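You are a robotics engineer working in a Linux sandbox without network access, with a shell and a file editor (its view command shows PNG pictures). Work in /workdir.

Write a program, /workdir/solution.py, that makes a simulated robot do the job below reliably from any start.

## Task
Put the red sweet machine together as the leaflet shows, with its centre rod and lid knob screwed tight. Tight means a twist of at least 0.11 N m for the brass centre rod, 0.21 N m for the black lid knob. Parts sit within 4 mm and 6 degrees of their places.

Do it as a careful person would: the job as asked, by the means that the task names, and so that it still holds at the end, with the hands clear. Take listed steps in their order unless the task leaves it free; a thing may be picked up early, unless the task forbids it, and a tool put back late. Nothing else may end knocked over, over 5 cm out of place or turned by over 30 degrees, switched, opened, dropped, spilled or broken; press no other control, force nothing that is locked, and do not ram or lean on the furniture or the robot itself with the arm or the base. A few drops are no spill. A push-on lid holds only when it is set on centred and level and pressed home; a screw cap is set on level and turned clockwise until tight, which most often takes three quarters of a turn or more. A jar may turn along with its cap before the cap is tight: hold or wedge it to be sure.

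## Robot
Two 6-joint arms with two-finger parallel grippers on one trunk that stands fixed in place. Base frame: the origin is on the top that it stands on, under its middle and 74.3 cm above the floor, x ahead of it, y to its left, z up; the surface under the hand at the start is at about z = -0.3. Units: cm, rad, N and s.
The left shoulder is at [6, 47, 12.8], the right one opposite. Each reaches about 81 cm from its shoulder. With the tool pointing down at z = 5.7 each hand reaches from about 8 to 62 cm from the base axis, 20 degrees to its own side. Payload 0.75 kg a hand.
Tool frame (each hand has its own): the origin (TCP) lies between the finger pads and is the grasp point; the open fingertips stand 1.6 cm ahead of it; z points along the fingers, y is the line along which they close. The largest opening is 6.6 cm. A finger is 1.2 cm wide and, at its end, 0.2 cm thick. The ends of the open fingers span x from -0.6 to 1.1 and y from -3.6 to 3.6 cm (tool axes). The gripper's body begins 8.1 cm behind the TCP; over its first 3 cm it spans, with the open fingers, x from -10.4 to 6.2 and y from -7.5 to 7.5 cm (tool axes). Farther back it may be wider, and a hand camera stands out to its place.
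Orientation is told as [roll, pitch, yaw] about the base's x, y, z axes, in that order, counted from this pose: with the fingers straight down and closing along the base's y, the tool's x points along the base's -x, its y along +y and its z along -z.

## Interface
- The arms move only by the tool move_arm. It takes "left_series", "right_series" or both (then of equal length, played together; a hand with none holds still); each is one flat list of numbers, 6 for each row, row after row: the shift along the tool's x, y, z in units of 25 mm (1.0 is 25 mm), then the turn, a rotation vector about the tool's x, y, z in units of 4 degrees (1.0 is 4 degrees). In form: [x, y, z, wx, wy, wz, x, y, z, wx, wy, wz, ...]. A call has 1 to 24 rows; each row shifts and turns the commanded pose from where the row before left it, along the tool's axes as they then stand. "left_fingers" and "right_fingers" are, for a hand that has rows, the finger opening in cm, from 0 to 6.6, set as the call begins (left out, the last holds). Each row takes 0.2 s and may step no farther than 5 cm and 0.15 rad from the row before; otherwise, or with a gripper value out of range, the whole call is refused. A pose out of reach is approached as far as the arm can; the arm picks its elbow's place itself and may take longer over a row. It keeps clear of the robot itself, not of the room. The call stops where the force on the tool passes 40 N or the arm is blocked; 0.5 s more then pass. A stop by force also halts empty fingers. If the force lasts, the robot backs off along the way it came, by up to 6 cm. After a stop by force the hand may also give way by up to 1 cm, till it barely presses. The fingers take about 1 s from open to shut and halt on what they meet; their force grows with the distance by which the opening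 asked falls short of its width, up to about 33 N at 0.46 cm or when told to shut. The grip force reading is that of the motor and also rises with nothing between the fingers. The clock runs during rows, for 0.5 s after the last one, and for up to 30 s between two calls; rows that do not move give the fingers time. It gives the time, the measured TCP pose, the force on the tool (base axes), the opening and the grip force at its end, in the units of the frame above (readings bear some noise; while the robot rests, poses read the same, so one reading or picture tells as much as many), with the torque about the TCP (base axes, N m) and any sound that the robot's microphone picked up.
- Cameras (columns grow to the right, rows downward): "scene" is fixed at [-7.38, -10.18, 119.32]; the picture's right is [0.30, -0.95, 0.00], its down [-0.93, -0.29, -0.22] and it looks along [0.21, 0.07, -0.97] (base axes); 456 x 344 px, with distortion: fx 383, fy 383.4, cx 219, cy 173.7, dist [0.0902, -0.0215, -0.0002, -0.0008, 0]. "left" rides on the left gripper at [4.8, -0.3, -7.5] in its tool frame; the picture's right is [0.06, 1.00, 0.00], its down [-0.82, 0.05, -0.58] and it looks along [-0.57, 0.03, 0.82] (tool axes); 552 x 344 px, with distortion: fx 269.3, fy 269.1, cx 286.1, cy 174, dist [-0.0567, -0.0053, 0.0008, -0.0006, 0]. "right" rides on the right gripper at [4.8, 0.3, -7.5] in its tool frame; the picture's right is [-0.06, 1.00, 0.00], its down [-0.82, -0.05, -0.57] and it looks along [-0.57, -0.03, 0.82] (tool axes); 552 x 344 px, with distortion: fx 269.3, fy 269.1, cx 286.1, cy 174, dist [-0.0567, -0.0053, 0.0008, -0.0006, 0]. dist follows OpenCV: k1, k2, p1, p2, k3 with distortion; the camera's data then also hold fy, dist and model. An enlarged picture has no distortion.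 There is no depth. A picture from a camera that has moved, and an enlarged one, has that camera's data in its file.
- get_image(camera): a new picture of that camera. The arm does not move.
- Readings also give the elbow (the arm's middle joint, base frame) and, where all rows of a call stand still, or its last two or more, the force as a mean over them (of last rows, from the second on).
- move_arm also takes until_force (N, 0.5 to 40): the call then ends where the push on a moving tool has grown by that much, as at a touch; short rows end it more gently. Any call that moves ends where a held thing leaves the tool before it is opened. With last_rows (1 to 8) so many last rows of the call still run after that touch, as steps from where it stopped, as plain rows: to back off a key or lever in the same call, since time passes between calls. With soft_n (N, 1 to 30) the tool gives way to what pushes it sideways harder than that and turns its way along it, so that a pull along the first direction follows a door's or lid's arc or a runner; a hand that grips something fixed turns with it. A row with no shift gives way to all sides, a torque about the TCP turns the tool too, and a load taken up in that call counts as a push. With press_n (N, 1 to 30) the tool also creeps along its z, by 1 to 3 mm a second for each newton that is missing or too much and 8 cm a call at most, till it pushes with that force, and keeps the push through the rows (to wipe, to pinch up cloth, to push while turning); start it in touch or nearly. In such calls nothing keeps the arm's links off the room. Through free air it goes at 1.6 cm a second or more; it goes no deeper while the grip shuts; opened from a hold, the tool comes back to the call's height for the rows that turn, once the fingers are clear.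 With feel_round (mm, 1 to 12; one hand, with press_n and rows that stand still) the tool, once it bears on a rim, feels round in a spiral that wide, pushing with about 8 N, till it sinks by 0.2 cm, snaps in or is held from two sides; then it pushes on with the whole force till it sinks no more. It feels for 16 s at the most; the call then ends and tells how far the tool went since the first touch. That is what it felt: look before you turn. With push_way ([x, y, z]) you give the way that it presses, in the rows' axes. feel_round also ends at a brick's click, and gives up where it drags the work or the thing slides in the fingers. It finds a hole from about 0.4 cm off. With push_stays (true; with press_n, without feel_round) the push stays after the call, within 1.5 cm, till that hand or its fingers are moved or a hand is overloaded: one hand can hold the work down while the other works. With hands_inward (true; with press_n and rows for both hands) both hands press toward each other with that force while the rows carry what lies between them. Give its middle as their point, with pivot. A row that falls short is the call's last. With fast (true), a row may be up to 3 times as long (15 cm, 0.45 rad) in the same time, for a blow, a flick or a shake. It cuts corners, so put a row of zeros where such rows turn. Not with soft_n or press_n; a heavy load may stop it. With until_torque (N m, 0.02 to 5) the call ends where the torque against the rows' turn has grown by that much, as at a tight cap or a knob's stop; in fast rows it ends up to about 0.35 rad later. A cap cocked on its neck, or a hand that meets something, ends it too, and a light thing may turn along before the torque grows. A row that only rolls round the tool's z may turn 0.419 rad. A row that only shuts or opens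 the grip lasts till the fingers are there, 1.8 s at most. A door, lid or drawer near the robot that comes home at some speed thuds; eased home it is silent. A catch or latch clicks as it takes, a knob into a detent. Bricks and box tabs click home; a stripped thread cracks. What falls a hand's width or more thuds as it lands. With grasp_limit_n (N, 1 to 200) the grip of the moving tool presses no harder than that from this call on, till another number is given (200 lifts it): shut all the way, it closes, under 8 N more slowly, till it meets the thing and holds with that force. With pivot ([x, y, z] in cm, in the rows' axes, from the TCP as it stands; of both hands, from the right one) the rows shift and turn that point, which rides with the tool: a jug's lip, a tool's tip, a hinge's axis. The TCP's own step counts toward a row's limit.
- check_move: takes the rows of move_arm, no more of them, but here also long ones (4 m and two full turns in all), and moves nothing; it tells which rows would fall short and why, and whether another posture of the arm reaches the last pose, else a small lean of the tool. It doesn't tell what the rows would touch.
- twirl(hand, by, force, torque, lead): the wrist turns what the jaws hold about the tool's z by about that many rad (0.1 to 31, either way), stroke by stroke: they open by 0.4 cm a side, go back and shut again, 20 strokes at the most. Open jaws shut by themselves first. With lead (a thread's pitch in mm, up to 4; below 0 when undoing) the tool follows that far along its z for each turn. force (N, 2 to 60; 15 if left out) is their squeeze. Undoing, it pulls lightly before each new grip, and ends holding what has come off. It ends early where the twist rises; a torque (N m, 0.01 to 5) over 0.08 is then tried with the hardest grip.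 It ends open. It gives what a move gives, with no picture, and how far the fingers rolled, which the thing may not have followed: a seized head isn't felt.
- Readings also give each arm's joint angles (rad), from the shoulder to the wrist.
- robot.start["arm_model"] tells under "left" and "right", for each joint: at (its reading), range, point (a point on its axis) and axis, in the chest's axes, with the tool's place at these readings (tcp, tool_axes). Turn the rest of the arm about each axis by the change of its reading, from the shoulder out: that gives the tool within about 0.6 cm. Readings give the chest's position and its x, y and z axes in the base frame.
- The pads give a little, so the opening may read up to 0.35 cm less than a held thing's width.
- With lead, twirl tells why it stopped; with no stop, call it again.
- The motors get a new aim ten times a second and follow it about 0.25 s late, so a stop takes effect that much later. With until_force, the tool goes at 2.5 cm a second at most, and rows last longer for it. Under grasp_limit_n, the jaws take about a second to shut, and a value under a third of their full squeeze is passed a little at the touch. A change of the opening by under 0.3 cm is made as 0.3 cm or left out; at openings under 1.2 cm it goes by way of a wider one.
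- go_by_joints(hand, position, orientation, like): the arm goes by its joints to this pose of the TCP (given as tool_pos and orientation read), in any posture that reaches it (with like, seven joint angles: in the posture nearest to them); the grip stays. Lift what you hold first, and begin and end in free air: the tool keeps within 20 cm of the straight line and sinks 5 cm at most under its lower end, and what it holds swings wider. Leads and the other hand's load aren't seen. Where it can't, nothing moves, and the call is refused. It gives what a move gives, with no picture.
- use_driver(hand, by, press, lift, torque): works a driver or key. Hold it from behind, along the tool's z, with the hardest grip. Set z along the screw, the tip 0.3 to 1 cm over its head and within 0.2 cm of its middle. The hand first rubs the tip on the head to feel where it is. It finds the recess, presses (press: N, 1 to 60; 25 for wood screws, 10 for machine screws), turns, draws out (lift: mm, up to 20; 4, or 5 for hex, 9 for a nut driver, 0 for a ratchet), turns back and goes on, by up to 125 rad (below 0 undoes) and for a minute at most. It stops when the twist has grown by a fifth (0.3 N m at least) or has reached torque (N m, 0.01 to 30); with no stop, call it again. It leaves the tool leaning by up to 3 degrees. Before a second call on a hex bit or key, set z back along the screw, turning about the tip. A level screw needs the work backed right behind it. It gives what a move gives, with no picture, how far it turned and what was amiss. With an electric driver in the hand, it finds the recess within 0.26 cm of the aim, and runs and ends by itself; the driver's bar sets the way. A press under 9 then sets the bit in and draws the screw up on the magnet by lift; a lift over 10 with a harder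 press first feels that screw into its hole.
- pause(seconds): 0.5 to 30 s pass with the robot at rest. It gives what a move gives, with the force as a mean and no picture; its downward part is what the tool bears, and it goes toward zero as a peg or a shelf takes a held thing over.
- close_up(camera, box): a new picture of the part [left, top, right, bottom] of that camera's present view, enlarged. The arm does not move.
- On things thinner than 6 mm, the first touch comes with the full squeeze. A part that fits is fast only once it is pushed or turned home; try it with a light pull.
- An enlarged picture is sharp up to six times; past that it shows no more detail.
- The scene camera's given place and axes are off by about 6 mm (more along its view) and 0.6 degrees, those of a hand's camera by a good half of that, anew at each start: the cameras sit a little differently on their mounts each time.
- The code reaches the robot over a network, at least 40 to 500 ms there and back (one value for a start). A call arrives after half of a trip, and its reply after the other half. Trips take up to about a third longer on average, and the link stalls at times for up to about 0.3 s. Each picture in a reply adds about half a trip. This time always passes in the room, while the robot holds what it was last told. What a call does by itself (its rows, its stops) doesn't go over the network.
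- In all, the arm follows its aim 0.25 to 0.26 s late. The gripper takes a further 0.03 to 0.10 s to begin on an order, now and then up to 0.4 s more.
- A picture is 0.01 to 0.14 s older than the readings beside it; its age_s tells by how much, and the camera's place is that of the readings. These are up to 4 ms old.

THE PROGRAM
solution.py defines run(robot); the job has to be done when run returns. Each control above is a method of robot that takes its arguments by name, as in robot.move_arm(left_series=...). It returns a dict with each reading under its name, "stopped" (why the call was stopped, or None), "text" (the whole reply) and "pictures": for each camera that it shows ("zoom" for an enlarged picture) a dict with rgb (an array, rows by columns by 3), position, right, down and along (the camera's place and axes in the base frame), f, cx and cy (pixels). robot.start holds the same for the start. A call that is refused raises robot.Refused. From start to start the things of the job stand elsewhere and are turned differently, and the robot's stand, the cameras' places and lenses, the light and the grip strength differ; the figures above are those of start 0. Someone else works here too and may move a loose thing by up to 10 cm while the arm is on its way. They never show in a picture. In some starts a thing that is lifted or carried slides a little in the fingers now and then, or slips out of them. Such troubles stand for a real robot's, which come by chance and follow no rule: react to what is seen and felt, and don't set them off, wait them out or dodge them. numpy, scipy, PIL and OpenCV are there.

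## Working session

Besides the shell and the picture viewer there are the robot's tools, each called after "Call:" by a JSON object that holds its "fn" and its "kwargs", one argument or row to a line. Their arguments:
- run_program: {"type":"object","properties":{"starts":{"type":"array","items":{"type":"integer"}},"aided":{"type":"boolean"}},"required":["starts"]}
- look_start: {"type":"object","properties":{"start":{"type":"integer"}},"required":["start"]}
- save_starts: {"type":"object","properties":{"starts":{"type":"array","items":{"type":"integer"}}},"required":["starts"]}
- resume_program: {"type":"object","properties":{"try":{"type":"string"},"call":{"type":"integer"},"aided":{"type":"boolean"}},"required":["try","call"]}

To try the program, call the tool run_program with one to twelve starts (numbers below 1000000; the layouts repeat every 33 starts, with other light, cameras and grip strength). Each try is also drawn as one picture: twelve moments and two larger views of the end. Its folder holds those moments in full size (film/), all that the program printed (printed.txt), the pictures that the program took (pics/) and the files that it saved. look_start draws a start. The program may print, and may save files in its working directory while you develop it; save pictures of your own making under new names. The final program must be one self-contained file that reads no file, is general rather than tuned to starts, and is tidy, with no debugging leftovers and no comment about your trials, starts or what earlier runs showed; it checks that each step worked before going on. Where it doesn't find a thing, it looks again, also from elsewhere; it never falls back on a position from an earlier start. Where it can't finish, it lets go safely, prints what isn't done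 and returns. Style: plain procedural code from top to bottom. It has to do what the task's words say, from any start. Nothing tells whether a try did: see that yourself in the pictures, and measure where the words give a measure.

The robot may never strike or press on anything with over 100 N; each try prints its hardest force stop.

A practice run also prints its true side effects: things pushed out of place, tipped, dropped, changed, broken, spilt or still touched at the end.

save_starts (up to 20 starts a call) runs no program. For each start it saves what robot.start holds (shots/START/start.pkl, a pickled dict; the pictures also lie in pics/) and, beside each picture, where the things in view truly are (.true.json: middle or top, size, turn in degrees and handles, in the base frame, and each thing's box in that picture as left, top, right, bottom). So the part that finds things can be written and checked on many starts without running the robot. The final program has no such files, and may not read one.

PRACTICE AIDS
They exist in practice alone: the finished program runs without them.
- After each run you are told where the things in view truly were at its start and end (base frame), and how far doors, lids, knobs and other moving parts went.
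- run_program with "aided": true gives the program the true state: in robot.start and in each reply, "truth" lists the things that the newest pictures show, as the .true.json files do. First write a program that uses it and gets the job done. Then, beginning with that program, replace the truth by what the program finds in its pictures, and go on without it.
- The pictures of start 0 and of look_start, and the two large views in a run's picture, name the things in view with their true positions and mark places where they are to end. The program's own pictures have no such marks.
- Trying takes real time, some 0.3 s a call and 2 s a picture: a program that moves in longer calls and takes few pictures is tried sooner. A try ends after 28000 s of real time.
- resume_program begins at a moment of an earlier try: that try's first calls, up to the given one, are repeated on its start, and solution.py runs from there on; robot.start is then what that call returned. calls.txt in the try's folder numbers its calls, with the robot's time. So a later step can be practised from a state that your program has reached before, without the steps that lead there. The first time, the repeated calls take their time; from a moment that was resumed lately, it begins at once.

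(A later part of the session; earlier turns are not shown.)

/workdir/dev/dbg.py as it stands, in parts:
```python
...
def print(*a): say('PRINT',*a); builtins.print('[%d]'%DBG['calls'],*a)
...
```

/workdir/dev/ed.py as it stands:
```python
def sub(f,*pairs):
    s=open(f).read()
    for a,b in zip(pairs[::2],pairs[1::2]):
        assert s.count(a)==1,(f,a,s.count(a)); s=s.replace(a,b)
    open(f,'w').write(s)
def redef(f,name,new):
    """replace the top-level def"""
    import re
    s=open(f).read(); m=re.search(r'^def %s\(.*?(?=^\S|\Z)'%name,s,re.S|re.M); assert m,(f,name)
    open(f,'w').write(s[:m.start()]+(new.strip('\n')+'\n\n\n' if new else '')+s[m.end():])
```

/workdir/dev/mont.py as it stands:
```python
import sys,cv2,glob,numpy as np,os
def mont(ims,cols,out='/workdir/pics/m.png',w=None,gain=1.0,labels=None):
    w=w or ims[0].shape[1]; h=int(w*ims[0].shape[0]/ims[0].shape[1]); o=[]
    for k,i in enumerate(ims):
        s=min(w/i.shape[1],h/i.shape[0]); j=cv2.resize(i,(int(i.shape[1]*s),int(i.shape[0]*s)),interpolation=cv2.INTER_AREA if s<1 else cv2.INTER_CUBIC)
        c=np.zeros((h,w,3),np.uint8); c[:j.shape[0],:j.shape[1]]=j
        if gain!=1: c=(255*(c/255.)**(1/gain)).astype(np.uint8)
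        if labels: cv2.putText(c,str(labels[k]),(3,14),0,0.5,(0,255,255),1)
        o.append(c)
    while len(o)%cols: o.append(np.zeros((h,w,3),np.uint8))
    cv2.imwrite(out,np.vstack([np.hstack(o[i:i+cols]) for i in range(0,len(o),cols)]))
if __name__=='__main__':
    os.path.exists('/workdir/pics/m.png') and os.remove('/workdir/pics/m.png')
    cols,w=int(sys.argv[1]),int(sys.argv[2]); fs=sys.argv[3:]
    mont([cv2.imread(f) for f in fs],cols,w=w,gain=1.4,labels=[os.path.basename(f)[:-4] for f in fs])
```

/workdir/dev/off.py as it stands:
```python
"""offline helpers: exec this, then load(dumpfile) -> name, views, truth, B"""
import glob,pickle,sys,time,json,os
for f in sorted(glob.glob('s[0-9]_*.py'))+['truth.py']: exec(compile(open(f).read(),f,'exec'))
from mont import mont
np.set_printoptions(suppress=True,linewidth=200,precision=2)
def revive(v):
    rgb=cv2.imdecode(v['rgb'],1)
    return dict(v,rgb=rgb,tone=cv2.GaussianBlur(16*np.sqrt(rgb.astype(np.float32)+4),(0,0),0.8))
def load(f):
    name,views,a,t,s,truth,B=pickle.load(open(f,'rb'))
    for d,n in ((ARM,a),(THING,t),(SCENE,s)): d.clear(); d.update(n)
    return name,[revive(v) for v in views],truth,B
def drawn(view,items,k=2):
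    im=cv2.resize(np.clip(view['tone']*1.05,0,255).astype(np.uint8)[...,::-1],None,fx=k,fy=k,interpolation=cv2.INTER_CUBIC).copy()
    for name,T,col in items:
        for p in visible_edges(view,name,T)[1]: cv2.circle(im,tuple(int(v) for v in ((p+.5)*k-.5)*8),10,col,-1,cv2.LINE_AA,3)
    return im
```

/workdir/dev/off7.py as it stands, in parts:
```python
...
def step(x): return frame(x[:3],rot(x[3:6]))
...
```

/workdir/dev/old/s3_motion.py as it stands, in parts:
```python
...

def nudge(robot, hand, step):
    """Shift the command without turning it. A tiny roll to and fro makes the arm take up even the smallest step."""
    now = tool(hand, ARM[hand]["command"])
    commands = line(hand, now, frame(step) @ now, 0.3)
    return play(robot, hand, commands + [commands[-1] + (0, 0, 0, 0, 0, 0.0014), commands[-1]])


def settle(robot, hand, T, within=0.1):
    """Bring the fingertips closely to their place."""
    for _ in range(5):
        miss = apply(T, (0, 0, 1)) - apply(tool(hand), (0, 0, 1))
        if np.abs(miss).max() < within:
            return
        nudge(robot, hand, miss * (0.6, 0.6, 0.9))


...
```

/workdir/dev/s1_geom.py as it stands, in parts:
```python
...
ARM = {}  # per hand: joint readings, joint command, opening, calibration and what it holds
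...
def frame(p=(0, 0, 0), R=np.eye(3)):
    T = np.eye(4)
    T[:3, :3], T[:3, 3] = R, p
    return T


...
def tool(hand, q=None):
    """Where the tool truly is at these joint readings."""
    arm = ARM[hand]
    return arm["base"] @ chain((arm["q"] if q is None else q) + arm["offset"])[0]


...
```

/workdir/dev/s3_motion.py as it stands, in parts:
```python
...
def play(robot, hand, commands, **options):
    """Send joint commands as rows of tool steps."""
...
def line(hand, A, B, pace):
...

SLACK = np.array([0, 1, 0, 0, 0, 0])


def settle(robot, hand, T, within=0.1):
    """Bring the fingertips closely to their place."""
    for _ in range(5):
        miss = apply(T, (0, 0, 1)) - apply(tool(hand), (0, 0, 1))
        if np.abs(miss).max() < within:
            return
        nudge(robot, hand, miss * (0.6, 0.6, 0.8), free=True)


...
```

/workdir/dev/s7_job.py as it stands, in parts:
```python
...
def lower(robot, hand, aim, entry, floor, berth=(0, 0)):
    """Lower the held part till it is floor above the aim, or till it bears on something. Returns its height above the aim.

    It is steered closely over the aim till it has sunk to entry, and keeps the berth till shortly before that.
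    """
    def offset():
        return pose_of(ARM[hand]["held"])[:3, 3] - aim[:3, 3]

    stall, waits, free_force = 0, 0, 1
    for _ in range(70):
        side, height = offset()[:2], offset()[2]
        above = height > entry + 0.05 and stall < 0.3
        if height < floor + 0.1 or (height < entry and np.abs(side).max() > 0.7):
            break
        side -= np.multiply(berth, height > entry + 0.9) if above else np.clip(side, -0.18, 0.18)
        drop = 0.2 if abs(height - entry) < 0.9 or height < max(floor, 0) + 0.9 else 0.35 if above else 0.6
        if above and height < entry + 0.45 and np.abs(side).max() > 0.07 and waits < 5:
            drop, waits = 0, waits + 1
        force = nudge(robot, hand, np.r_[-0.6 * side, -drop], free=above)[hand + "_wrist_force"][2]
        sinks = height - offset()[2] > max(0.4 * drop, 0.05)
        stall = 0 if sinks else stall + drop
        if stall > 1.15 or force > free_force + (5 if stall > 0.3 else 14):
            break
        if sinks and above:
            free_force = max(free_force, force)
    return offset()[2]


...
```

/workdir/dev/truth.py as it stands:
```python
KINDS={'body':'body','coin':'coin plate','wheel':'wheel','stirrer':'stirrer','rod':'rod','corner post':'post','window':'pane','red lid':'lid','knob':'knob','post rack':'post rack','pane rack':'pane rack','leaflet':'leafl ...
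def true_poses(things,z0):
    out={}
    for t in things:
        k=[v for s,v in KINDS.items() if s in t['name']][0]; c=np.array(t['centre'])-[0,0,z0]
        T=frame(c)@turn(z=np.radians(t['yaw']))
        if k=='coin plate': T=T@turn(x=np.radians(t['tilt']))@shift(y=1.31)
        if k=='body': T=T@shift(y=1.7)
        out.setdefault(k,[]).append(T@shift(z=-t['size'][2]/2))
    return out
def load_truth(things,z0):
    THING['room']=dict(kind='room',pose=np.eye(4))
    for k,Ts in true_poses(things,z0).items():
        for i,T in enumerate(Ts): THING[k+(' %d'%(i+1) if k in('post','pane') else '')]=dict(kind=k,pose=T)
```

Call:
{"fn": "run_program", "kwargs": {
  "starts": [33,34,35,36,37,38,39,41,42,43,44,46],
  "aided": true
}}

```text
start 33: the program ran to its end; ended at 355 s after 201 calls; force stops 0; side effects: none; picture: runs/032_start33/film.png
truly, at the start (base frame, cm): red sweet machine body middle [25.3, -2.2, 5.9], turned -178.0 degrees; grooved corner post middle [32.2, -17.2, 6.1], turned -94.0 degrees; grooved corner post middle [38.9, -17.6, 6.1], turned -94.0 degrees; grooved corner post middle [31.7, -24.2, 6.1], turned -94.0 degrees; grooved corner post middle [38.4, -24.6, 6.1], turned -94.0 degrees; yellow-edged window pane middle [26.4, 32.6, 5.1], turned -103.0 degrees; yellow-edged window pane middle [31.3, 31.5, 5.1], turned -103.0 degrees; yellow-edged window pane middle [36.6, 30.3, 5.1], turned -103.0 degrees; yellow-edged window pane middle [41.4, 29.2, 5.1], turned -103.0 degrees; coin plate middle [9.8, -14.0, 0.5], turned 86.0 degrees; white dispensing wheel middle [11.1, 9.2, 0.3], turned -14.0 degrees; blue stirrer middle [38.8, 15.2, -0.2], turned -58.0 degrees; square red lid middle [37.4, -45.2, 0.5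], turned 159.0 degrees; brass centre rod middle [38.7, 0.4, 5.1], turned -116.0 degrees; black lid knob middle [34.0, -32.9, 0.0], turned -126.0 degrees; holed post rack middle [31.5, -20.7, 0.1], turned -94.0 degrees
truly, at the end (base frame, cm): red sweet machine body middle [25.3, -2.2, 5.9], turned -178.0 degrees; grooved corner post middle [32.2, -17.2, 6.1], turned -94.0 degrees; grooved corner post middle [38.9, -17.6, 6.1], turned -94.0 degrees; grooved corner post middle [31.7, -24.2, 6.1], turned -94.0 degrees; grooved corner post middle [38.4, -24.6, 6.1], turned -94.0 degrees; yellow-edged window pane middle [26.4, 32.6, 5.1], turned -103.0 degrees; yellow-edged window pane middle [31.3, 31.5, 5.1], turned -103.0 degrees; yellow-edged window pane middle [36.6, 30.3, 5.1], turned -103.0 degrees; yellow-edged window pane middle [41.4, 29.2, 5.1], turned -103.0 degrees; coin plate middle [9.8, -14.0, 0.5], turned 86.0 degrees; white dispensing wheel middle [11.1, 9.2, 0.3], turned -14.0 degrees; blue stirrer middle [38.8, 15.2, -0.2], turned -58.0 degrees; square red lid middle [37.4, -45.2, 0.5], turned 159.0 degrees; brass centre rod middle [38.7, 0.4, 5.1], turned -116.0 degrees; black lid knob middle [34.0, -32.9, 0.0], turned -126.0 degrees; slotted pane rack middle [33.9, 30.9, 0.4], turned -103.0 degrees

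start 34: the program ran to its end; ended at 412 s after 215 calls; force stops 0; side effects: none; picture: runs/032_start34/film.png
truly, at the start (base frame, cm): red sweet machine body middle [37.6, 14.9, 5.9], turned 94.0 degrees; grooved corner post middle [37.4, -12.1, 6.0], turned -91.0 degrees; grooved corner post middle [44.1, -12.2, 6.0], turned -91.0 degrees; grooved corner post middle [37.3, -19.1, 6.0], turned -91.0 degrees; grooved corner post middle [44.0, -19.2, 6.0], turned -91.0 degrees; yellow-edged window pane middle [28.8, 38.0, 5.1], turned -115.0 degrees; yellow-edged window pane middle [33.3, 35.9, 5.1], turned -115.0 degrees; yellow-edged window pane middle [38.2, 33.6, 5.1], turned -115.0 degrees; yellow-edged window pane middle [42.8, 31.5, 5.1], turned -115.0 degrees; coin plate middle [28.5, 2.0, 0.5], turned 123.0 degrees; white dispensing wheel middle [15.4, 0.1, 0.2], turned 108.0 degrees; blue stirrer middle [2.4, 16.4, -0.3], turned 95.0 degrees; square red lid middle [34.1, -41.6, 0.4], turned 46.0 degrees; brass centre rod middle [47.7, 0.4, 5.0], turned -82.0 degrees; black lid knob middle [19.5, 13.0, -0.1], turned -146.0 degrees; holed post rack middle [36.9, -15.6, 0.0], turned -91.0 degrees
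truly, at the end (base frame, cm): red sweet machine body middle [37.6, 14.9, 5.9], turned 94.0 degrees; grooved corner post middle [37.4, -12.1, 6.0], turned -91.0 degrees; grooved corner post middle [44.1, -12.2, 6.0], turned -91.0 degrees; grooved corner post middle [37.3, -19.1, 6.0], turned -91.0 degrees; grooved corner post middle [44.0, -19.2, 6.0], turned -91.0 degrees; yellow-edged window pane middle [28.8, 38.0, 5.1], turned -115.0 degrees; yellow-edged window pane middle [33.3, 35.9, 5.1], turned -115.0 degrees; yellow-edged window pane middle [38.2, 33.6, 5.1], turned -115.0 degrees; yellow-edged window pane middle [42.8, 31.5, 5.1], turned -115.0 degrees; coin plate middle [28.5, 2.0, 0.5], turned 123.0 degrees; white dispensing wheel middle [15.4, 0.1, 0.2], turned 108.0 degrees; blue stirrer middle [2.4, 16.4, -0.3], turned 95.0 degrees; square red lid middle [34.1, -41.6, 0.4], turned 46.0 degrees; brass centre rod middle [47.7, 0.4, 5.0], turned -82.0 degrees; black lid knob middle [19.5, 13.0, -0.1], turned -146.0 degrees; slotted pane rack middle [35.8, 34.8, 0.3], turned -115.0 degrees

start 35: the program ran to its end; ended at 370 s after 211 calls; force stops 0; side effects: none; picture: runs/032_start35/film.png
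truly, at the start (base frame, cm): red sweet machine body middle [22.7, 3.1, 6.0], turned -79.0 degrees; grooved corner post middle [28.6, -15.6, 6.1], turned -94.0 degrees; grooved corner post middle [35.3, -16.1, 6.1], turned -94.0 degrees; grooved corner post middle [28.1, -22.6, 6.1], turned -94.0 degrees; grooved corner post middle [34.7, -23.1, 6.1], turned -94.0 degrees; yellow-edged window pane middle [30.3, 31.4, 5.2], turned -87.0 degrees; yellow-edged window pane middle [35.3, 31.6, 5.2], turned -87.0 degrees; yellow-edged window pane middle [40.7, 31.9, 5.2], turned -87.0 degrees; yellow-edged window pane middle [45.7, 32.2, 5.2], turned -87.0 degrees; coin plate middle [45.9, -10.4, 0.6], turned -43.0 degrees; white dispensing wheel middle [14.6, 20.9, 0.3], turned 75.0 degrees; blue stirrer middle [41.6, 7.9, -0.2], turned -105.0 degrees; square red lid middle [24.8, -38.0, 0.5], turned 143.0 degrees; brass centre rod middle [45.1, -2.7, 5.1], turned -87.0 degrees; black lid knob middle [48.9, -20.8, 0.0], turned -161.0 degrees; holed post rack middle [27.8, -19.0, 0.1], turned -94.0 degrees
truly, at the end (base frame, cm): red sweet machine body middle [22.7, 3.1, 6.0], turned -79.0 degrees; grooved corner post middle [28.6, -15.6, 6.1], turned -94.0 degrees; grooved corner post middle [35.3, -16.1, 6.1], turned -94.0 degrees; grooved corner post middle [28.1, -22.6, 6.1], turned -94.0 degrees; grooved corner post middle [34.7, -23.1, 6.1], turned -94.0 degrees; yellow-edged window pane middle [30.3, 31.4, 5.2], turned -87.0 degrees; yellow-edged window pane middle [35.3, 31.6, 5.2], turned -87.0 degrees; yellow-edged window pane middle [40.7, 31.9, 5.2], turned -87.0 degrees; yellow-edged window pane middle [45.7, 32.2, 5.2], turned -87.0 degrees; coin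 plate middle [45.9, -10.4, 0.6], turned -43.0 degrees; blue stirrer middle [41.6, 7.9, -0.2], turned -105.0 degrees; square red lid middle [24.8, -38.0, 0.5], turned 143.0 degrees; brass centre rod middle [45.1, -2.7, 5.1], turned -87.0 degrees; black lid knob middle [48.9, -20.8, 0.0], turned -161.0 degrees; slotted pane rack middle [38.0, 31.8, 0.4], turned -87.0 degrees

start 36: the program ran to its end; ended at 431 s after 233 calls; force stops 0; side effects: none; picture: runs/032_start36/film.png
truly, at the start (base frame, cm): red sweet machine body middle [23.5, -14.3, 6.1], turned -101.0 degrees; grooved corner post middle [27.8, -32.9, 6.3], turned -84.0 degrees; grooved corner post middle [34.5, -32.3, 6.3], turned -84.0 degrees; grooved corner post middle [28.5, -39.9, 6.3], turned -84.0 degrees; grooved corner post middle [35.2, -39.2, 6.3], turned -84.0 degrees; yellow-edged window pane middle [14.5, 17.3, 5.3], turned -90.0 degrees; yellow-edged window pane middle [19.5, 17.3, 5.3], turned -90.0 degrees; yellow-edged window pane middle [24.9, 17.3, 5.3], turned -90.0 degrees; yellow-edged window pane middle [29.9, 17.3, 5.3], turned -90.0 degrees; coin plate middle [41.1, -10.4, 0.7], turned 69.0 degrees; white dispensing wheel middle [20.6, 1.4, 0.5], turned -84.0 degrees; blue stirrer middle [47.4, 5.8, 0.0], turned 69.0 degrees; square red lid middle [24.8, -56.1, 0.7], turned -116.0 degrees; brass centre rod middle [50.0, -16.7, 5.3], turned -71.0 degrees; black lid knob middle [51.6, -33.9, 0.2], turned -25.0 degrees; holed post rack middle [27.6, -36.4, 0.3], turned -84.0 degrees
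truly, at the end (base frame, cm): red sweet machine body middle [23.5, -14.3, 6.1], turned -101.0 degrees; grooved corner post middle [27.8, -32.9, 6.3], turned -84.0 degrees; grooved corner post middle [34.5, -32.3, 6.3], turned -84.0 degrees; grooved corner post middle [28.5, -39.9, 6.3], turned -84.0 degrees; grooved corner post middle [35.2, -39.2, 6.3], turned -84.0 degrees; yellow-edged window pane middle [14.5, 17.3, 5.3], turned -90.0 degrees; yellow-edged window pane middle [19.5, 17.3, 5.3], turned -90.0 degrees; yellow-edged window pane middle [24.9, 17.3, 5.3], turned -90.0 degrees; yellow-edged window pane middle [29.9, 17.3, 5.3], turned -90.0 degrees; coin plate middle [41.1, -10.4, 0.7], turned 69.0 degrees; white dispensing wheel middle [20.6, 1.4, 0.5], turned -84.0 degrees; blue stirrer middle [47.4, 5.8, 0.0], turned 69.0 degrees; square red lid middle [24.8, -56.1, 0.7], turned -116.0 degrees; brass centre rod middle [50.0, -16.7, 5.3], turned -71.0 degrees; black lid knob middle [51.6, -33.9, 0.2], turned -25.0 degrees; holed post rack middle [27.6, -36.4, 0.3], turned -84.0 degrees

start 37: the program ran to its end; ended at 402 s after 216 calls; force stops 0; side effects: none; picture: runs/032_start37/film.png
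truly, at the start (base frame, cm): red sweet machine body middle [28.6, 6.0, 6.0], turned -94.0 degrees; grooved corner post middle [32.4, -15.4, 6.1], turned -74.0 degrees; grooved corner post middle [38.8, -13.6, 6.1], turned -74.0 degrees; grooved corner post middle [34.3, -22.2, 6.1], turned -74.0 degrees; grooved corner post middle [40.7, -20.4, 6.1], turned -74.0 degrees; yellow-edged window pane middle [26.9, 35.2, 5.2], turned -90.0 degrees; yellow-edged window pane middle [31.9, 35.2, 5.2], turned -90.0 degrees; yellow-edged window pane middle [37.3, 35.2, 5.2], turned -90.0 degrees; yellow-edged window pane middle [42.3, 35.1, 5.2], turned -90.0 degrees; coin plate middle [10.9, -7.5, 0.6], turned 146.0 degrees; white dispensing wheel middle [14.1, 15.9, 0.3], turned -90.0 degrees; blue stirrer middle [42.7, 20.0, -0.2], turned -73.0 degrees; square red lid middle [9.9, -23.7, 0.5], turned -74.0 degrees; brass centre rod middle [45.3, -6.4, 5.1], turned -69.0 degrees; black lid knob middle [13.6, -1.9, 0.0], turned 57.0 degrees; holed post rack middle [32.8, -18.9, 0.1], turned -74.0 degrees
truly, at the end (base frame, cm): red sweet machine body middle [28.6, 6.0, 6.0], turned -94.0 degrees; grooved corner post middle [32.4, -15.4, 6.1], turned -74.0 degrees; grooved corner post middle [38.8, -13.6, 6.1], turned -74.0 degrees; grooved corner post middle [34.3, -22.2, 6.1], turned -74.0 degrees; grooved corner post middle [40.7, -20.4, 6.1], turned -74.0 degrees; yellow-edged window pane middle [26.9, 35.2, 5.2], turned -90.0 degrees; yellow-edged window pane middle [31.9, 35.2, 5.2], turned -90.0 degrees; yellow-edged window pane middle [37.3, 35.2, 5.2], turned -90.0 degrees; yellow-edged window pane middle [42.3, 35.1, 5.2], turned -90.0 degrees; coin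 plate middle [10.9, -7.5, 0.6], turned 146.0 degrees; white dispensing wheel middle [14.1, 15.9, 0.3], turned -90.0 degrees; blue stirrer middle [42.7, 20.0, -0.2], turned -73.0 degrees; square red lid middle [9.9, -23.7, 0.5], turned -74.0 degrees; brass centre rod middle [45.3, -6.4, 5.1], turned -69.0 degrees; black lid knob middle [13.6, -1.9, 0.0], turned 57.0 degrees; slotted pane rack middle [34.6, 35.2, 0.4], turned -90.0 degrees

start 38: the program ran to its end; ended at 386 s after 217 calls; force stops 0; side effects: none; picture: runs/032_start38/film.png
truly, at the start (base frame, cm): red sweet machine body middle [16.7, 0.4, 6.7], turned -171.0 degrees; grooved corner post middle [18.9, -14.6, 6.8], turned -87.0 degrees; grooved corner post middle [25.6, -14.3, 6.8], turned -87.0 degrees; grooved corner post middle [19.2, -21.6, 6.8], turned -87.0 degrees; grooved corner post middle [25.9, -21.3, 6.8], turned -87.0 degrees; yellow-edged window pane middle [9.6, 27.4, 5.9], turned -74.0 degrees; yellow-edged window pane middle [14.4, 28.8, 5.9], turned -74.0 degrees; yellow-edged window pane middle [19.6, 30.3, 5.9], turned -74.0 degrees; yellow-edged window pane middle [24.4, 31.7, 5.9], turned -74.0 degrees; coin plate middle [35.4, -18.7, 1.3], turned -83.0 degrees; white dispensing wheel middle [41.2, -1.6, 1.0], turned -114.0 degrees; blue stirrer middle [34.6, 17.4, 0.5], turned -78.0 degrees; square red lid middle [42.0, -35.6, 1.2], turned 12.0 degrees; brass centre rod middle [41.6, -11.6, 5.8], turned -58.0 degrees; black lid knob middle [30.1, -39.0, 0.7], turned -1.0 degrees; sweet machine leaflet middle [61.7, 5.8, 13.1], turned -79.0 degrees
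truly, at the end (base frame, cm): red sweet machine body middle [16.7, 0.4, 6.7], turned -171.0 degrees; grooved corner post middle [18.9, -14.6, 6.8], turned -87.0 degrees; grooved corner post middle [25.6, -14.3, 6.8], turned -87.0 degrees; grooved corner post middle [19.2, -21.6, 6.8], turned -87.0 degrees; grooved corner post middle [25.9, -21.3, 6.8], turned -87.0 degrees; yellow-edged window pane middle [9.6, 27.4, 5.9], turned -74.0 degrees; yellow-edged window pane middle [14.4, 28.8, 5.9], turned -74.0 degrees; yellow-edged window pane middle [19.6, 30.3, 5.9], turned -74.0 degrees; yellow-edged window pane middle [24.4, 31.7, 5.9], turned -74.0 degrees; coin plate middle [35.4, -18.7, 1.3], turned -83.0 degrees; white dispensing wheel middle [41.2, -1.6, 1.0], turned -114.0 degrees; blue stirrer middle [34.6, 17.4, 0.5], turned -78.0 degrees; square red lid middle [42.0, -35.6, 1.2], turned 12.0 degrees; brass centre rod middle [41.6, -11.6, 5.8], turned -58.0 degrees; black lid knob middle [30.1, -39.0, 0.7], turned -1.0 degrees; slotted pane rack middle [17.0, 29.5, 1.1], turned -74.0 degrees

start 39: the program ran to its end; ended at 370 s after 204 calls; force stops 0; side effects: none; picture: runs/032_start39/film.png
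truly, at the start (base frame, cm): red sweet machine body middle [28.8, 6.4, 6.7], turned -88.0 degrees; grooved corner post middle [22.4, -8.7, 6.8], turned -80.0 degrees; grooved corner post middle [29.0, -7.6, 6.8], turned -80.0 degrees; grooved corner post middle [23.6, -15.6, 6.8], turned -80.0 degrees; grooved corner post middle [30.2, -14.5, 6.8], turned -80.0 degrees; yellow-edged window pane middle [28.7, 31.7, 5.9], turned -62.0 degrees; yellow-edged window pane middle [33.2, 34.1, 5.9], turned -62.0 degrees; yellow-edged window pane middle [37.9, 36.6, 5.9], turned -62.0 degrees; yellow-edged window pane middle [42.4, 38.9, 5.9], turned -62.0 degrees; coin plate middle [44.2, 1.9, 1.3], turned 26.0 degrees; white dispensing wheel middle [10.0, 21.3, 1.0], turned 2.0 degrees; blue stirrer middle [34.3, 20.0, 0.5], turned -95.0 degrees; square red lid middle [40.2, -37.4, 1.2], turned 69.0 degrees; brass centre rod middle [41.9, -10.0, 5.8], turned -112.0 degrees; black lid knob middle [12.0, 8.2, 0.7], turned 125.0 degrees; holed post rack middle [22.5, -12.2, 0.8], turned -80.0 degrees
truly, at the end (base frame, cm): red sweet machine body middle [28.8, 6.4, 6.7], turned -88.0 degrees; grooved corner post middle [22.4, -8.7, 6.8], turned -80.0 degrees; grooved corner post middle [29.0, -7.6, 6.8], turned -80.0 degrees; grooved corner post middle [23.6, -15.6, 6.8], turned -80.0 degrees; grooved corner post middle [30.2, -14.5, 6.8], turned -80.0 degrees; yellow-edged window pane middle [28.7, 31.7, 5.9], turned -62.0 degrees; yellow-edged window pane middle [33.2, 34.1, 5.9], turned -62.0 degrees; yellow-edged window pane middle [37.9, 36.6, 5.9], turned -62.0 degrees; yellow-edged window pane middle [42.4, 38.9, 5.9], turned -62.0 degrees; coin plate middle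 [44.2, 1.9, 1.3], turned 26.0 degrees; white dispensing wheel middle [10.0, 21.3, 1.0], turned 2.0 degrees; blue stirrer middle [34.3, 20.0, 0.5], turned -95.0 degrees; square red lid middle [40.2, -37.4, 1.2], turned 69.0 degrees; brass centre rod middle [41.9, -10.0, 5.8], turned -112.0 degrees; black lid knob middle [12.0, 8.2, 0.7], turned 125.0 degrees; slotted pane rack middle [35.5, 35.3, 1.1], turned -62.0 degrees

start 41: the program ran to its end; ended at 361 s after 201 calls; force stops 0; side effects: none; picture: runs/032_start41/film.png
truly, at the start (base frame, cm): red sweet machine body middle [34.3, 7.3, 6.2], turned -93.0 degrees; grooved corner post middle [31.8, -12.6, 6.4], turned -95.0 degrees; grooved corner post middle [38.5, -13.2, 6.4], turned -95.0 degrees; grooved corner post middle [31.1, -19.5, 6.4], turned -95.0 degrees; grooved corner post middle [37.8, -20.2, 6.4], turned -95.0 degrees; yellow-edged window pane middle [36.5, 32.5, 5.4], turned -75.0 degrees; yellow-edged window pane middle [41.4, 33.7, 5.4], turned -75.0 degrees; yellow-edged window pane middle [46.6, 35.1, 5.4], turned -75.0 degrees; yellow-edged window pane middle [51.4, 36.4, 5.4], turned -75.0 degrees; coin plate middle [48.7, -9.0, 0.8], turned -62.0 degrees; white dispensing wheel middle [13.3, -2.4, 0.6], turned -87.0 degrees; blue stirrer middle [39.1, 20.5, 0.1], turned -94.0 degrees; square red lid middle [24.5, -37.1, 0.8], turned 161.0 degrees; brass centre rod middle [29.1, -4.9, 5.4], turned -93.0 degrees; black lid knob middle [47.5, -22.2, 0.3], turned 173.0 degrees; holed post rack middle [31.0, -16.0, 0.4], turned -95.0 degrees
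truly, at the end (base frame, cm): red sweet machine body middle [34.3, 7.3, 6.2], turned -93.0 degrees; grooved corner post middle [31.8, -12.6, 6.4], turned -95.0 degrees; grooved corner post middle [38.5, -13.2, 6.4], turned -95.0 degrees; grooved corner post middle [31.1, -19.5, 6.4], turned -95.0 degrees; grooved corner post middle [37.8, -20.2, 6.4], turned -95.0 degrees; yellow-edged window pane middle [36.5, 32.5, 5.4], turned -75.0 degrees; yellow-edged window pane middle [41.4, 33.7, 5.4], turned -75.0 degrees; yellow-edged window pane middle [46.6, 35.1, 5.4], turned -75.0 degrees; yellow-edged window pane middle [51.4, 36.4, 5.4], turned -75.0 degrees; coin plate middle [48.7, -9.0, 0.8], turned -62.0 degrees; white dispensing wheel middle [13.3, -2.4, 0.6], turned -87.0 degrees; blue stirrer middle [39.1, 20.5, 0.1], turned -94.0 degrees; square red lid middle [24.5, -37.1, 0.8], turned 161.0 degrees; brass centre rod middle [29.1, -4.9, 5.4], turned -93.0 degrees; black lid knob middle [47.5, -22.2, 0.3], turned 173.0 degrees; slotted pane rack middle [44.0, 34.4, 0.7], turned -75.0 degrees

start 42: the program ran to its end; ended at 348 s after 204 calls; force stops 0; side effects: none; picture: runs/032_start42/film.png
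truly, at the start (base frame, cm): red sweet machine body middle [26.3, 0.0, 6.6], turned -91.0 degrees; grooved corner post middle [30.2, -23.3, 6.7], turned -97.0 degrees; grooved corner post middle [36.8, -24.0, 6.7], turned -97.0 degrees; grooved corner post middle [29.4, -30.2, 6.7], turned -97.0 degrees; grooved corner post middle [36.0, -31.0, 6.7], turned -97.0 degrees; yellow-edged window pane middle [20.2, 28.9, 5.8], turned -80.0 degrees; yellow-edged window pane middle [25.1, 29.8, 5.8], turned -80.0 degrees; yellow-edged window pane middle [30.4, 30.8, 5.8], turned -80.0 degrees; yellow-edged window pane middle [35.4, 31.7, 5.8], turned -80.0 degrees; coin plate middle [8.6, -17.0, 1.2], turned 123.0 degrees; white dispensing wheel middle [14.2, 14.4, 0.9], turned -91.0 degrees; blue stirrer middle [33.2, 14.2, 0.4], turned 165.0 degrees; square red lid middle [25.8, -44.6, 1.1], turned 128.0 degrees; brass centre rod middle [30.1, -16.3, 5.7], turned -90.0 degrees; black lid knob middle [43.1, -8.6, 0.6], turned 88.0 degrees; holed post rack middle [29.3, -26.7, 0.7], turned -97.0 degrees
truly, at the end (base frame, cm): red sweet machine body middle [26.3, 0.0, 6.6], turned -91.0 degrees; grooved corner post middle [30.2, -23.3, 6.7], turned -97.0 degrees; grooved corner post middle [36.8, -24.0, 6.7], turned -97.0 degrees; grooved corner post middle [29.4, -30.2, 6.7], turned -97.0 degrees; grooved corner post middle [36.0, -31.0, 6.7], turned -97.0 degrees; yellow-edged window pane middle [20.2, 28.9, 5.8], turned -80.0 degrees; yellow-edged window pane middle [25.1, 29.8, 5.8], turned -80.0 degrees; yellow-edged window pane middle [30.4, 30.8, 5.8], turned -80.0 degrees; yellow-edged window pane middle [35.4, 31.7, 5.8], turned -80.0 degrees; coin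 plate middle [8.6, -17.0, 1.2], turned 123.0 degrees; white dispensing wheel middle [14.2, 14.4, 0.9], turned -91.0 degrees; blue stirrer middle [33.2, 14.2, 0.4], turned 165.0 degrees; square red lid middle [25.8, -44.6, 1.1], turned 128.0 degrees; brass centre rod middle [30.1, -16.3, 5.7], turned -90.0 degrees; black lid knob middle [43.1, -8.6, 0.6], turned 88.0 degrees; slotted pane rack middle [27.8, 30.3, 1.0], turned -80.0 degrees

start 43: the program ran to its end; ended at 390 s after 207 calls; force stops 0; side effects: none; picture: runs/032_start43/film.png
truly, at the start (base frame, cm): red sweet machine body middle [15.6, 4.4, 6.7], turned -179.0 degrees; grooved corner post middle [32.1, -10.8, 6.8], turned -85.0 degrees; grooved corner post middle [38.7, -10.2, 6.8], turned -85.0 degrees; grooved corner post middle [32.7, -17.7, 6.8], turned -85.0 degrees; grooved corner post middle [39.3, -17.2, 6.8], turned -85.0 degrees; yellow-edged window pane middle [22.6, 25.6, 5.9], turned -73.0 degrees; yellow-edged window pane middle [27.3, 27.1, 5.9], turned -73.0 degrees; yellow-edged window pane middle [32.5, 28.7, 5.9], turned -73.0 degrees; yellow-edged window pane middle [37.3, 30.2, 5.9], turned -73.0 degrees; coin plate middle [46.3, 0.9, 1.3], turned 178.0 degrees; white dispensing wheel middle [5.6, 30.2, 1.0], turned 91.0 degrees; blue stirrer middle [36.2, 9.5, 0.5], turned 38.0 degrees; square red lid middle [39.9, -34.4, 1.2], turned 167.0 degrees; brass centre rod middle [29.5, -4.5, 5.8], turned -77.0 degrees; black lid knob middle [14.6, -16.2, 0.7], turned -90.0 degrees; holed post rack middle [31.9, -14.3, 0.8], turned -85.0 degrees
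truly, at the end (base frame, cm): red sweet machine body middle [15.6, 4.4, 6.7], turned -179.0 degrees; grooved corner post middle [32.1, -10.8, 6.8], turned -85.0 degrees; grooved corner post middle [38.7, -10.2, 6.8], turned -85.0 degrees; grooved corner post middle [32.7, -17.7, 6.8], turned -85.0 degrees; grooved corner post middle [39.3, -17.2, 6.8], turned -85.0 degrees; yellow-edged window pane middle [22.6, 25.6, 5.9], turned -73.0 degrees; yellow-edged window pane middle [27.3, 27.1, 5.9], turned -73.0 degrees; yellow-edged window pane middle [32.5, 28.7, 5.9], turned -73.0 degrees; yellow-edged window pane middle [37.3, 30.2, 5.9], turned -73.0 degrees; coin plate middle [46.3, 0.9, 1.3], turned 178.0 degrees; white dispensing wheel middle [5.6, 30.2, 1.0], turned 91.0 degrees; blue stirrer middle [36.2, 9.5, 0.5], turned 38.0 degrees; square red lid middle [39.9, -34.4, 1.2], turned 167.0 degrees; brass centre rod middle [29.5, -4.5, 5.8], turned -77.0 degrees; black lid knob middle [14.6, -16.2, 0.7], turned -90.0 degrees; slotted pane rack middle [29.9, 27.9, 1.1], turned -73.0 degrees

start 44: the program ran to its end; ended at 443 s after 214 calls; force stops 0; side effects: none; picture: runs/032_start44/film.png
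truly, at the start (base frame, cm): red sweet machine body middle [29.5, 3.0, 6.5], turned -93.0 degrees; grooved corner post middle [32.8, -15.8, 6.7], turned -86.0 degrees; grooved corner post middle [39.5, -15.4, 6.7], turned -86.0 degrees; grooved corner post middle [33.2, -22.8, 6.7], turned -86.0 degrees; grooved corner post middle [39.9, -22.3, 6.7], turned -86.0 degrees; yellow-edged window pane middle [22.9, 32.0, 5.7], turned -95.0 degrees; yellow-edged window pane middle [27.9, 31.6, 5.7], turned -95.0 degrees; yellow-edged window pane middle [33.2, 31.1, 5.7], turned -95.0 degrees; yellow-edged window pane middle [38.2, 30.7, 5.7], turned -95.0 degrees; coin plate middle [4.5, -14.4, 1.1], turned -19.0 degrees; white dispensing wheel middle [47.7, 6.2, 0.9], turned -113.0 degrees; blue stirrer middle [9.7, 19.2, 0.4], turned -57.0 degrees; square red lid middle [27.6, -39.7, 1.1], turned 155.0 degrees; brass centre rod middle [45.1, -9.3, 5.6], turned -90.0 degrees; black lid knob middle [10.4, 6.8, 0.6], turned 105.0 degrees; holed post rack middle [32.5, -19.3, 0.7], turned -86.0 degrees
truly, at the end (base frame, cm): red sweet machine body middle [29.5, 3.0, 6.5], turned -93.0 degrees; grooved corner post middle [32.8, -15.8, 6.7], turned -86.0 degrees; grooved corner post middle [39.5, -15.4, 6.7], turned -86.0 degrees; grooved corner post middle [33.2, -22.8, 6.7], turned -86.0 degrees; grooved corner post middle [39.9, -22.3, 6.7], turned -86.0 degrees; yellow-edged window pane middle [22.9, 32.0, 5.7], turned -95.0 degrees; yellow-edged window pane middle [27.9, 31.6, 5.7], turned -95.0 degrees; yellow-edged window pane middle [33.2, 31.1, 5.7], turned -95.0 degrees; yellow-edged window pane middle [38.2, 30.7, 5.7], turned -95.0 degrees; coin plate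 middle [4.5, -14.4, 1.1], turned -19.0 degrees; white dispensing wheel middle [47.7, 6.2, 0.9], turned -113.0 degrees; blue stirrer middle [9.7, 19.2, 0.4], turned -57.0 degrees; square red lid middle [27.6, -39.7, 1.1], turned 155.0 degrees; brass centre rod middle [45.1, -9.3, 5.6], turned -90.0 degrees; black lid knob middle [10.4, 6.8, 0.6], turned 105.0 degrees; slotted pane rack middle [30.5, 31.3, 1.0], turned -95.0 degrees

start 46: the program ran to its end; ended at 424 s after 217 calls; force stops 0; side effects: none; picture: runs/032_start46/film.png
truly, at the start (base frame, cm): red sweet machine body middle [15.7, 7.8, 6.4], turned -87.0 degrees; grooved corner post middle [15.8, -8.4, 6.5], turned -77.0 degrees; grooved corner post middle [22.4, -6.9, 6.5], turned -77.0 degrees; grooved corner post middle [17.3, -15.2, 6.5], turned -77.0 degrees; grooved corner post middle [23.9, -13.7, 6.5], turned -77.0 degrees; yellow-edged window pane middle [21.7, 36.0, 5.6], turned -87.0 degrees; yellow-edged window pane middle [26.7, 36.2, 5.6], turned -87.0 degrees; yellow-edged window pane middle [32.1, 36.5, 5.6], turned -87.0 degrees; yellow-edged window pane middle [37.1, 36.8, 5.6], turned -87.0 degrees; coin plate middle [30.8, 1.9, 1.0], turned -34.0 degrees; white dispensing wheel middle [20.4, 22.5, 0.7], turned -97.0 degrees; blue stirrer middle [32.4, 24.7, 0.2], turned -80.0 degrees; square red lid middle [29.4, -34.6, 0.9], turned -69.0 degrees; brass centre rod middle [39.9, -2.3, 5.5], turned -99.0 degrees; black lid knob middle [39.9, 10.0, 0.4], turned 26.0 degrees; holed post rack middle [16.1, -11.9, 0.5], turned -77.0 degrees
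truly, at the end (base frame, cm): red sweet machine body middle [15.7, 7.8, 6.4], turned -87.0 degrees; grooved corner post middle [15.8, -8.4, 6.5], turned -77.0 degrees; grooved corner post middle [22.4, -6.9, 6.5], turned -77.0 degrees; grooved corner post middle [17.3, -15.2, 6.5], turned -77.0 degrees; grooved corner post middle [23.9, -13.7, 6.5], turned -77.0 degrees; yellow-edged window pane middle [21.7, 36.0, 5.6], turned -87.0 degrees; yellow-edged window pane middle [26.7, 36.2, 5.6], turned -87.0 degrees; yellow-edged window pane middle [32.1, 36.5, 5.6], turned -87.0 degrees; yellow-edged window pane middle [37.1, 36.8, 5.6], turned -87.0 degrees; coin plate middle [30.8, 1.9, 1.0], turned -34.0 degrees; white dispensing wheel middle [20.4, 22.5, 0.7], turned -97.0 degrees; blue stirrer middle [32.4, 24.7, 0.2], turned -80.0 degrees; square red lid middle [29.4, -34.6, 0.9], turned -69.0 degrees; brass centre rod middle [39.9, -2.3, 5.5], turned -99.0 degrees; black lid knob middle [39.9, 10.0, 0.4], turned 26.0 degrees; slotted pane rack middle [29.4, 36.4, 0.8], turned -87.0 degrees
```

```bash
cd /workdir/dev && grep -h calib ../runs/032*/log.txt | cut -c1-110 | head -12; python3 - <<'E'
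import glob,numpy as np
R=np.array([[float(x) for x in l.split()[2:]] for f in glob.glob('../runs/032*/log.txt') for l in open(f) if 'TEST' in l])
for v in range(3):
    r=R[R[:,0]==v]; e=np.hypot(r[:,2],r[:,3]); print(v,len(r),'calls',r[:,1].mean().round(1),'lat pct',np.percentile(e,[50,75,90,100]).round(3),'z',np.percentile(r[:,4],[0,50,90,100]).round(2),'start lat',np.percentile(np.hypot(r[:,5],r[:,6]),[50,90]).round(2),'start z',np.percentile(r[:,7],[0,10,50,90,100]).round(2))
E
```

```text
[55] calib [0.29 0.68 0.43 0.4  0.34 0.73 0.62 0.48 1.19 0.71 0.59 0.48 0.72 0.9  0.41 1.04]
[52] calib [0.48 0.66 0.6  0.67 0.46 0.63 0.66 1.23 0.99 0.56 0.71 0.83 1.08 0.69 0.39 0.8 ]
[54] calib [0.27 0.29 0.52 0.37 0.42 0.64 0.77 0.72 0.43 0.35 0.45 0.32 0.44 0.54 0.49 0.61]
[56] calib [0.54 0.61 0.84 0.53 0.58 0.33 0.4  0.48 0.81 1.06 0.43 0.46 0.67 0.58 0.75 0.6 ]
[53] calib [0.98 1.28 0.52 0.68 1.01 1.17 0.58 0.84 0.39 0.36 0.52 0.75 1.16 0.42 0.94 0.56]
[54] calib [0.24 0.64 0.3  0.47 0.55 0.69 0.37 0.33 0.53 0.69 0.81 0.44 0.74 0.37 0.53 0.45]
[53] calib [0.26 0.29 0.51 0.59 0.56 0.45 0.83 0.44 0.57 0.72 0.58 0.39 0.67 0.67 0.84 0.68]
[51] calib [0.54 0.62 0.29 0.32 0.76 0.39 0.54 0.65 0.92 0.62 0.5  0.29 0.49 0.27 0.69 0.62]
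[49] calib [0.67 0.39 0.51 0.54 0.54 0.28 0.6  0.53 0.67 0.55 0.31 0.44 0.31 0.66 0.47 0.52]
[54] calib [1.19 0.63 0.48 0.57 0.84 0.9  0.77 0.42 0.74 1.85 0.34 0.73 0.64 0.28 1.41 0.41]
[51] calib [0.87 0.54 0.79 0.74 0.75 0.52 0.45 1.77 0.84 1.94 2.27 1.27 1.25 1.34 1.17 0.63]
[52] calib [0.25 0.46 0.2  0.55 0.73 0.37 0.65 0.47 0.58 0.88 0.5  0.64 0.68 0.32 0.53 0.47]
0 72 calls 5.7 lat pct [0.044 0.061 0.073 0.121] z [-0.38 -0.05  0.03  0.05] start lat [0.08 0.15] start z [0.85 1.04 1.19 1.35 1.48]
1 72 calls 6.0 lat pct [0.05  0.071 0.1   0.146] z [-0.34 -0.05  0.03  0.05] start lat [0.09 0.15] start z [0.91 1.01 1.18 1.31 1.38]
2 72 calls 5.9 lat pct [0.05  0.063 0.089 0.141] z [-0.26 -0.06  0.03  0.05] start lat [0.08 0.14] start z [0.73 0.96 1.17 1.34 1.41]
```

```bash
cd /workdir/dev && cat > a.py <<'E'
from ed import *
f='s3_motion.py'
redef(f,'nudge','''
def nudge(robot, hand, step):
    """Shift the command without turning it. A tiny roll to and fro makes the arm take up even the smallest step."""
    now = tool(hand, ARM[hand]["command"])
    commands = line(hand, now, frame(step) @ now, 0.3)
    return play(robot, hand, commands + [commands[-1] + (0, 0, 0, 0, 0, 0.0014), commands[-1]])
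''')
sub(f,'SLACK = np.array([0, 1, 0, 0, 0, 0])\n\n\n','','(0.6, 0.6, 0.8), free=True)','(0.6, 0.6, 0.9))')
sub('s7_job.py',', free=above)',')')
E
python3 a.py; cat > a.py <<'E'
exec(open('off.py').read())
fs=sorted(glob.glob('../runs/032*/d*_survey.pkl'))
mont([load(f)[1][0]['rgb'][...,::-1] for f in fs],4,w=456,labels=[f.split('/')[2][4:] for f in fs])
E
python3 a.py
```

```text
(no output)
```

View /workdir/pics/m.png

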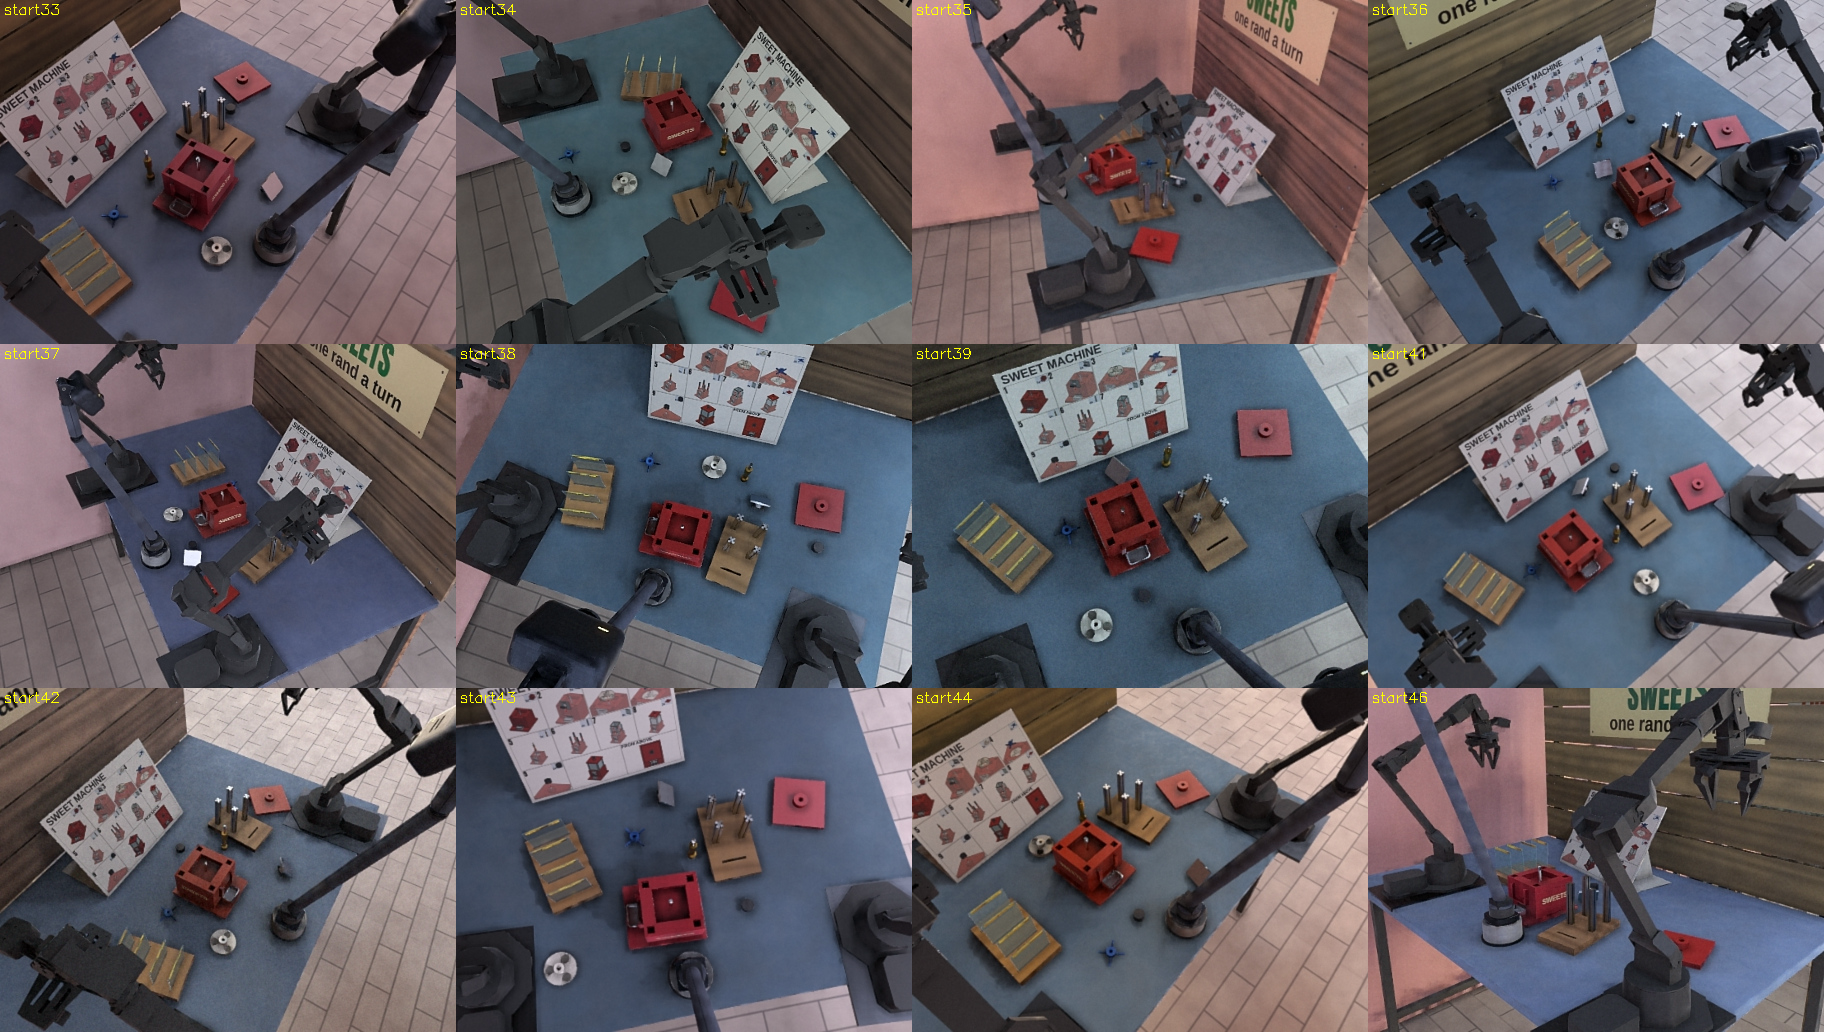

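```bash
cd /workdir/dev && cat > a.py <<'E'
exec(open('off.py').read())
ims=[]
for s in (34,37):
    v=load(glob.glob('../runs/032_start%d/d*_survey.pkl'%s)[0])[1]; ims+=[w['rgb'][...,::-1] for w in v[8:]]; print([tuple(w['size']) for w in v][:9],[int(w['focal'][0]) for w in v])
mont(ims,5,w=380)
E
python3 a.py | sed 's/np.int64//g'
```

```text
[((456), (344)), ((456), (347)), ((456), (347)), ((456), (347)), ((456), (347)), ((456), (347)), ((456), (347)), ((456), (347)), ((552), (347))] [381, 984, 787, 1000, 801, 858, 1070, 1514, 238, 233, 233, 243, 238, 252, 240, 233, 233, 233]
[((456), (344)), ((456), (347)), ((456), (347)), ((456), (347)), ((456), (347)), ((456), (347)), ((456), (347)), ((456), (347)), ((552), (347))] [468, 1158, 1272, 1551, 1136, 1403, 1684, 2167, 238, 233, 238, 241, 238, 250, 238, 233, 233, 233]
```

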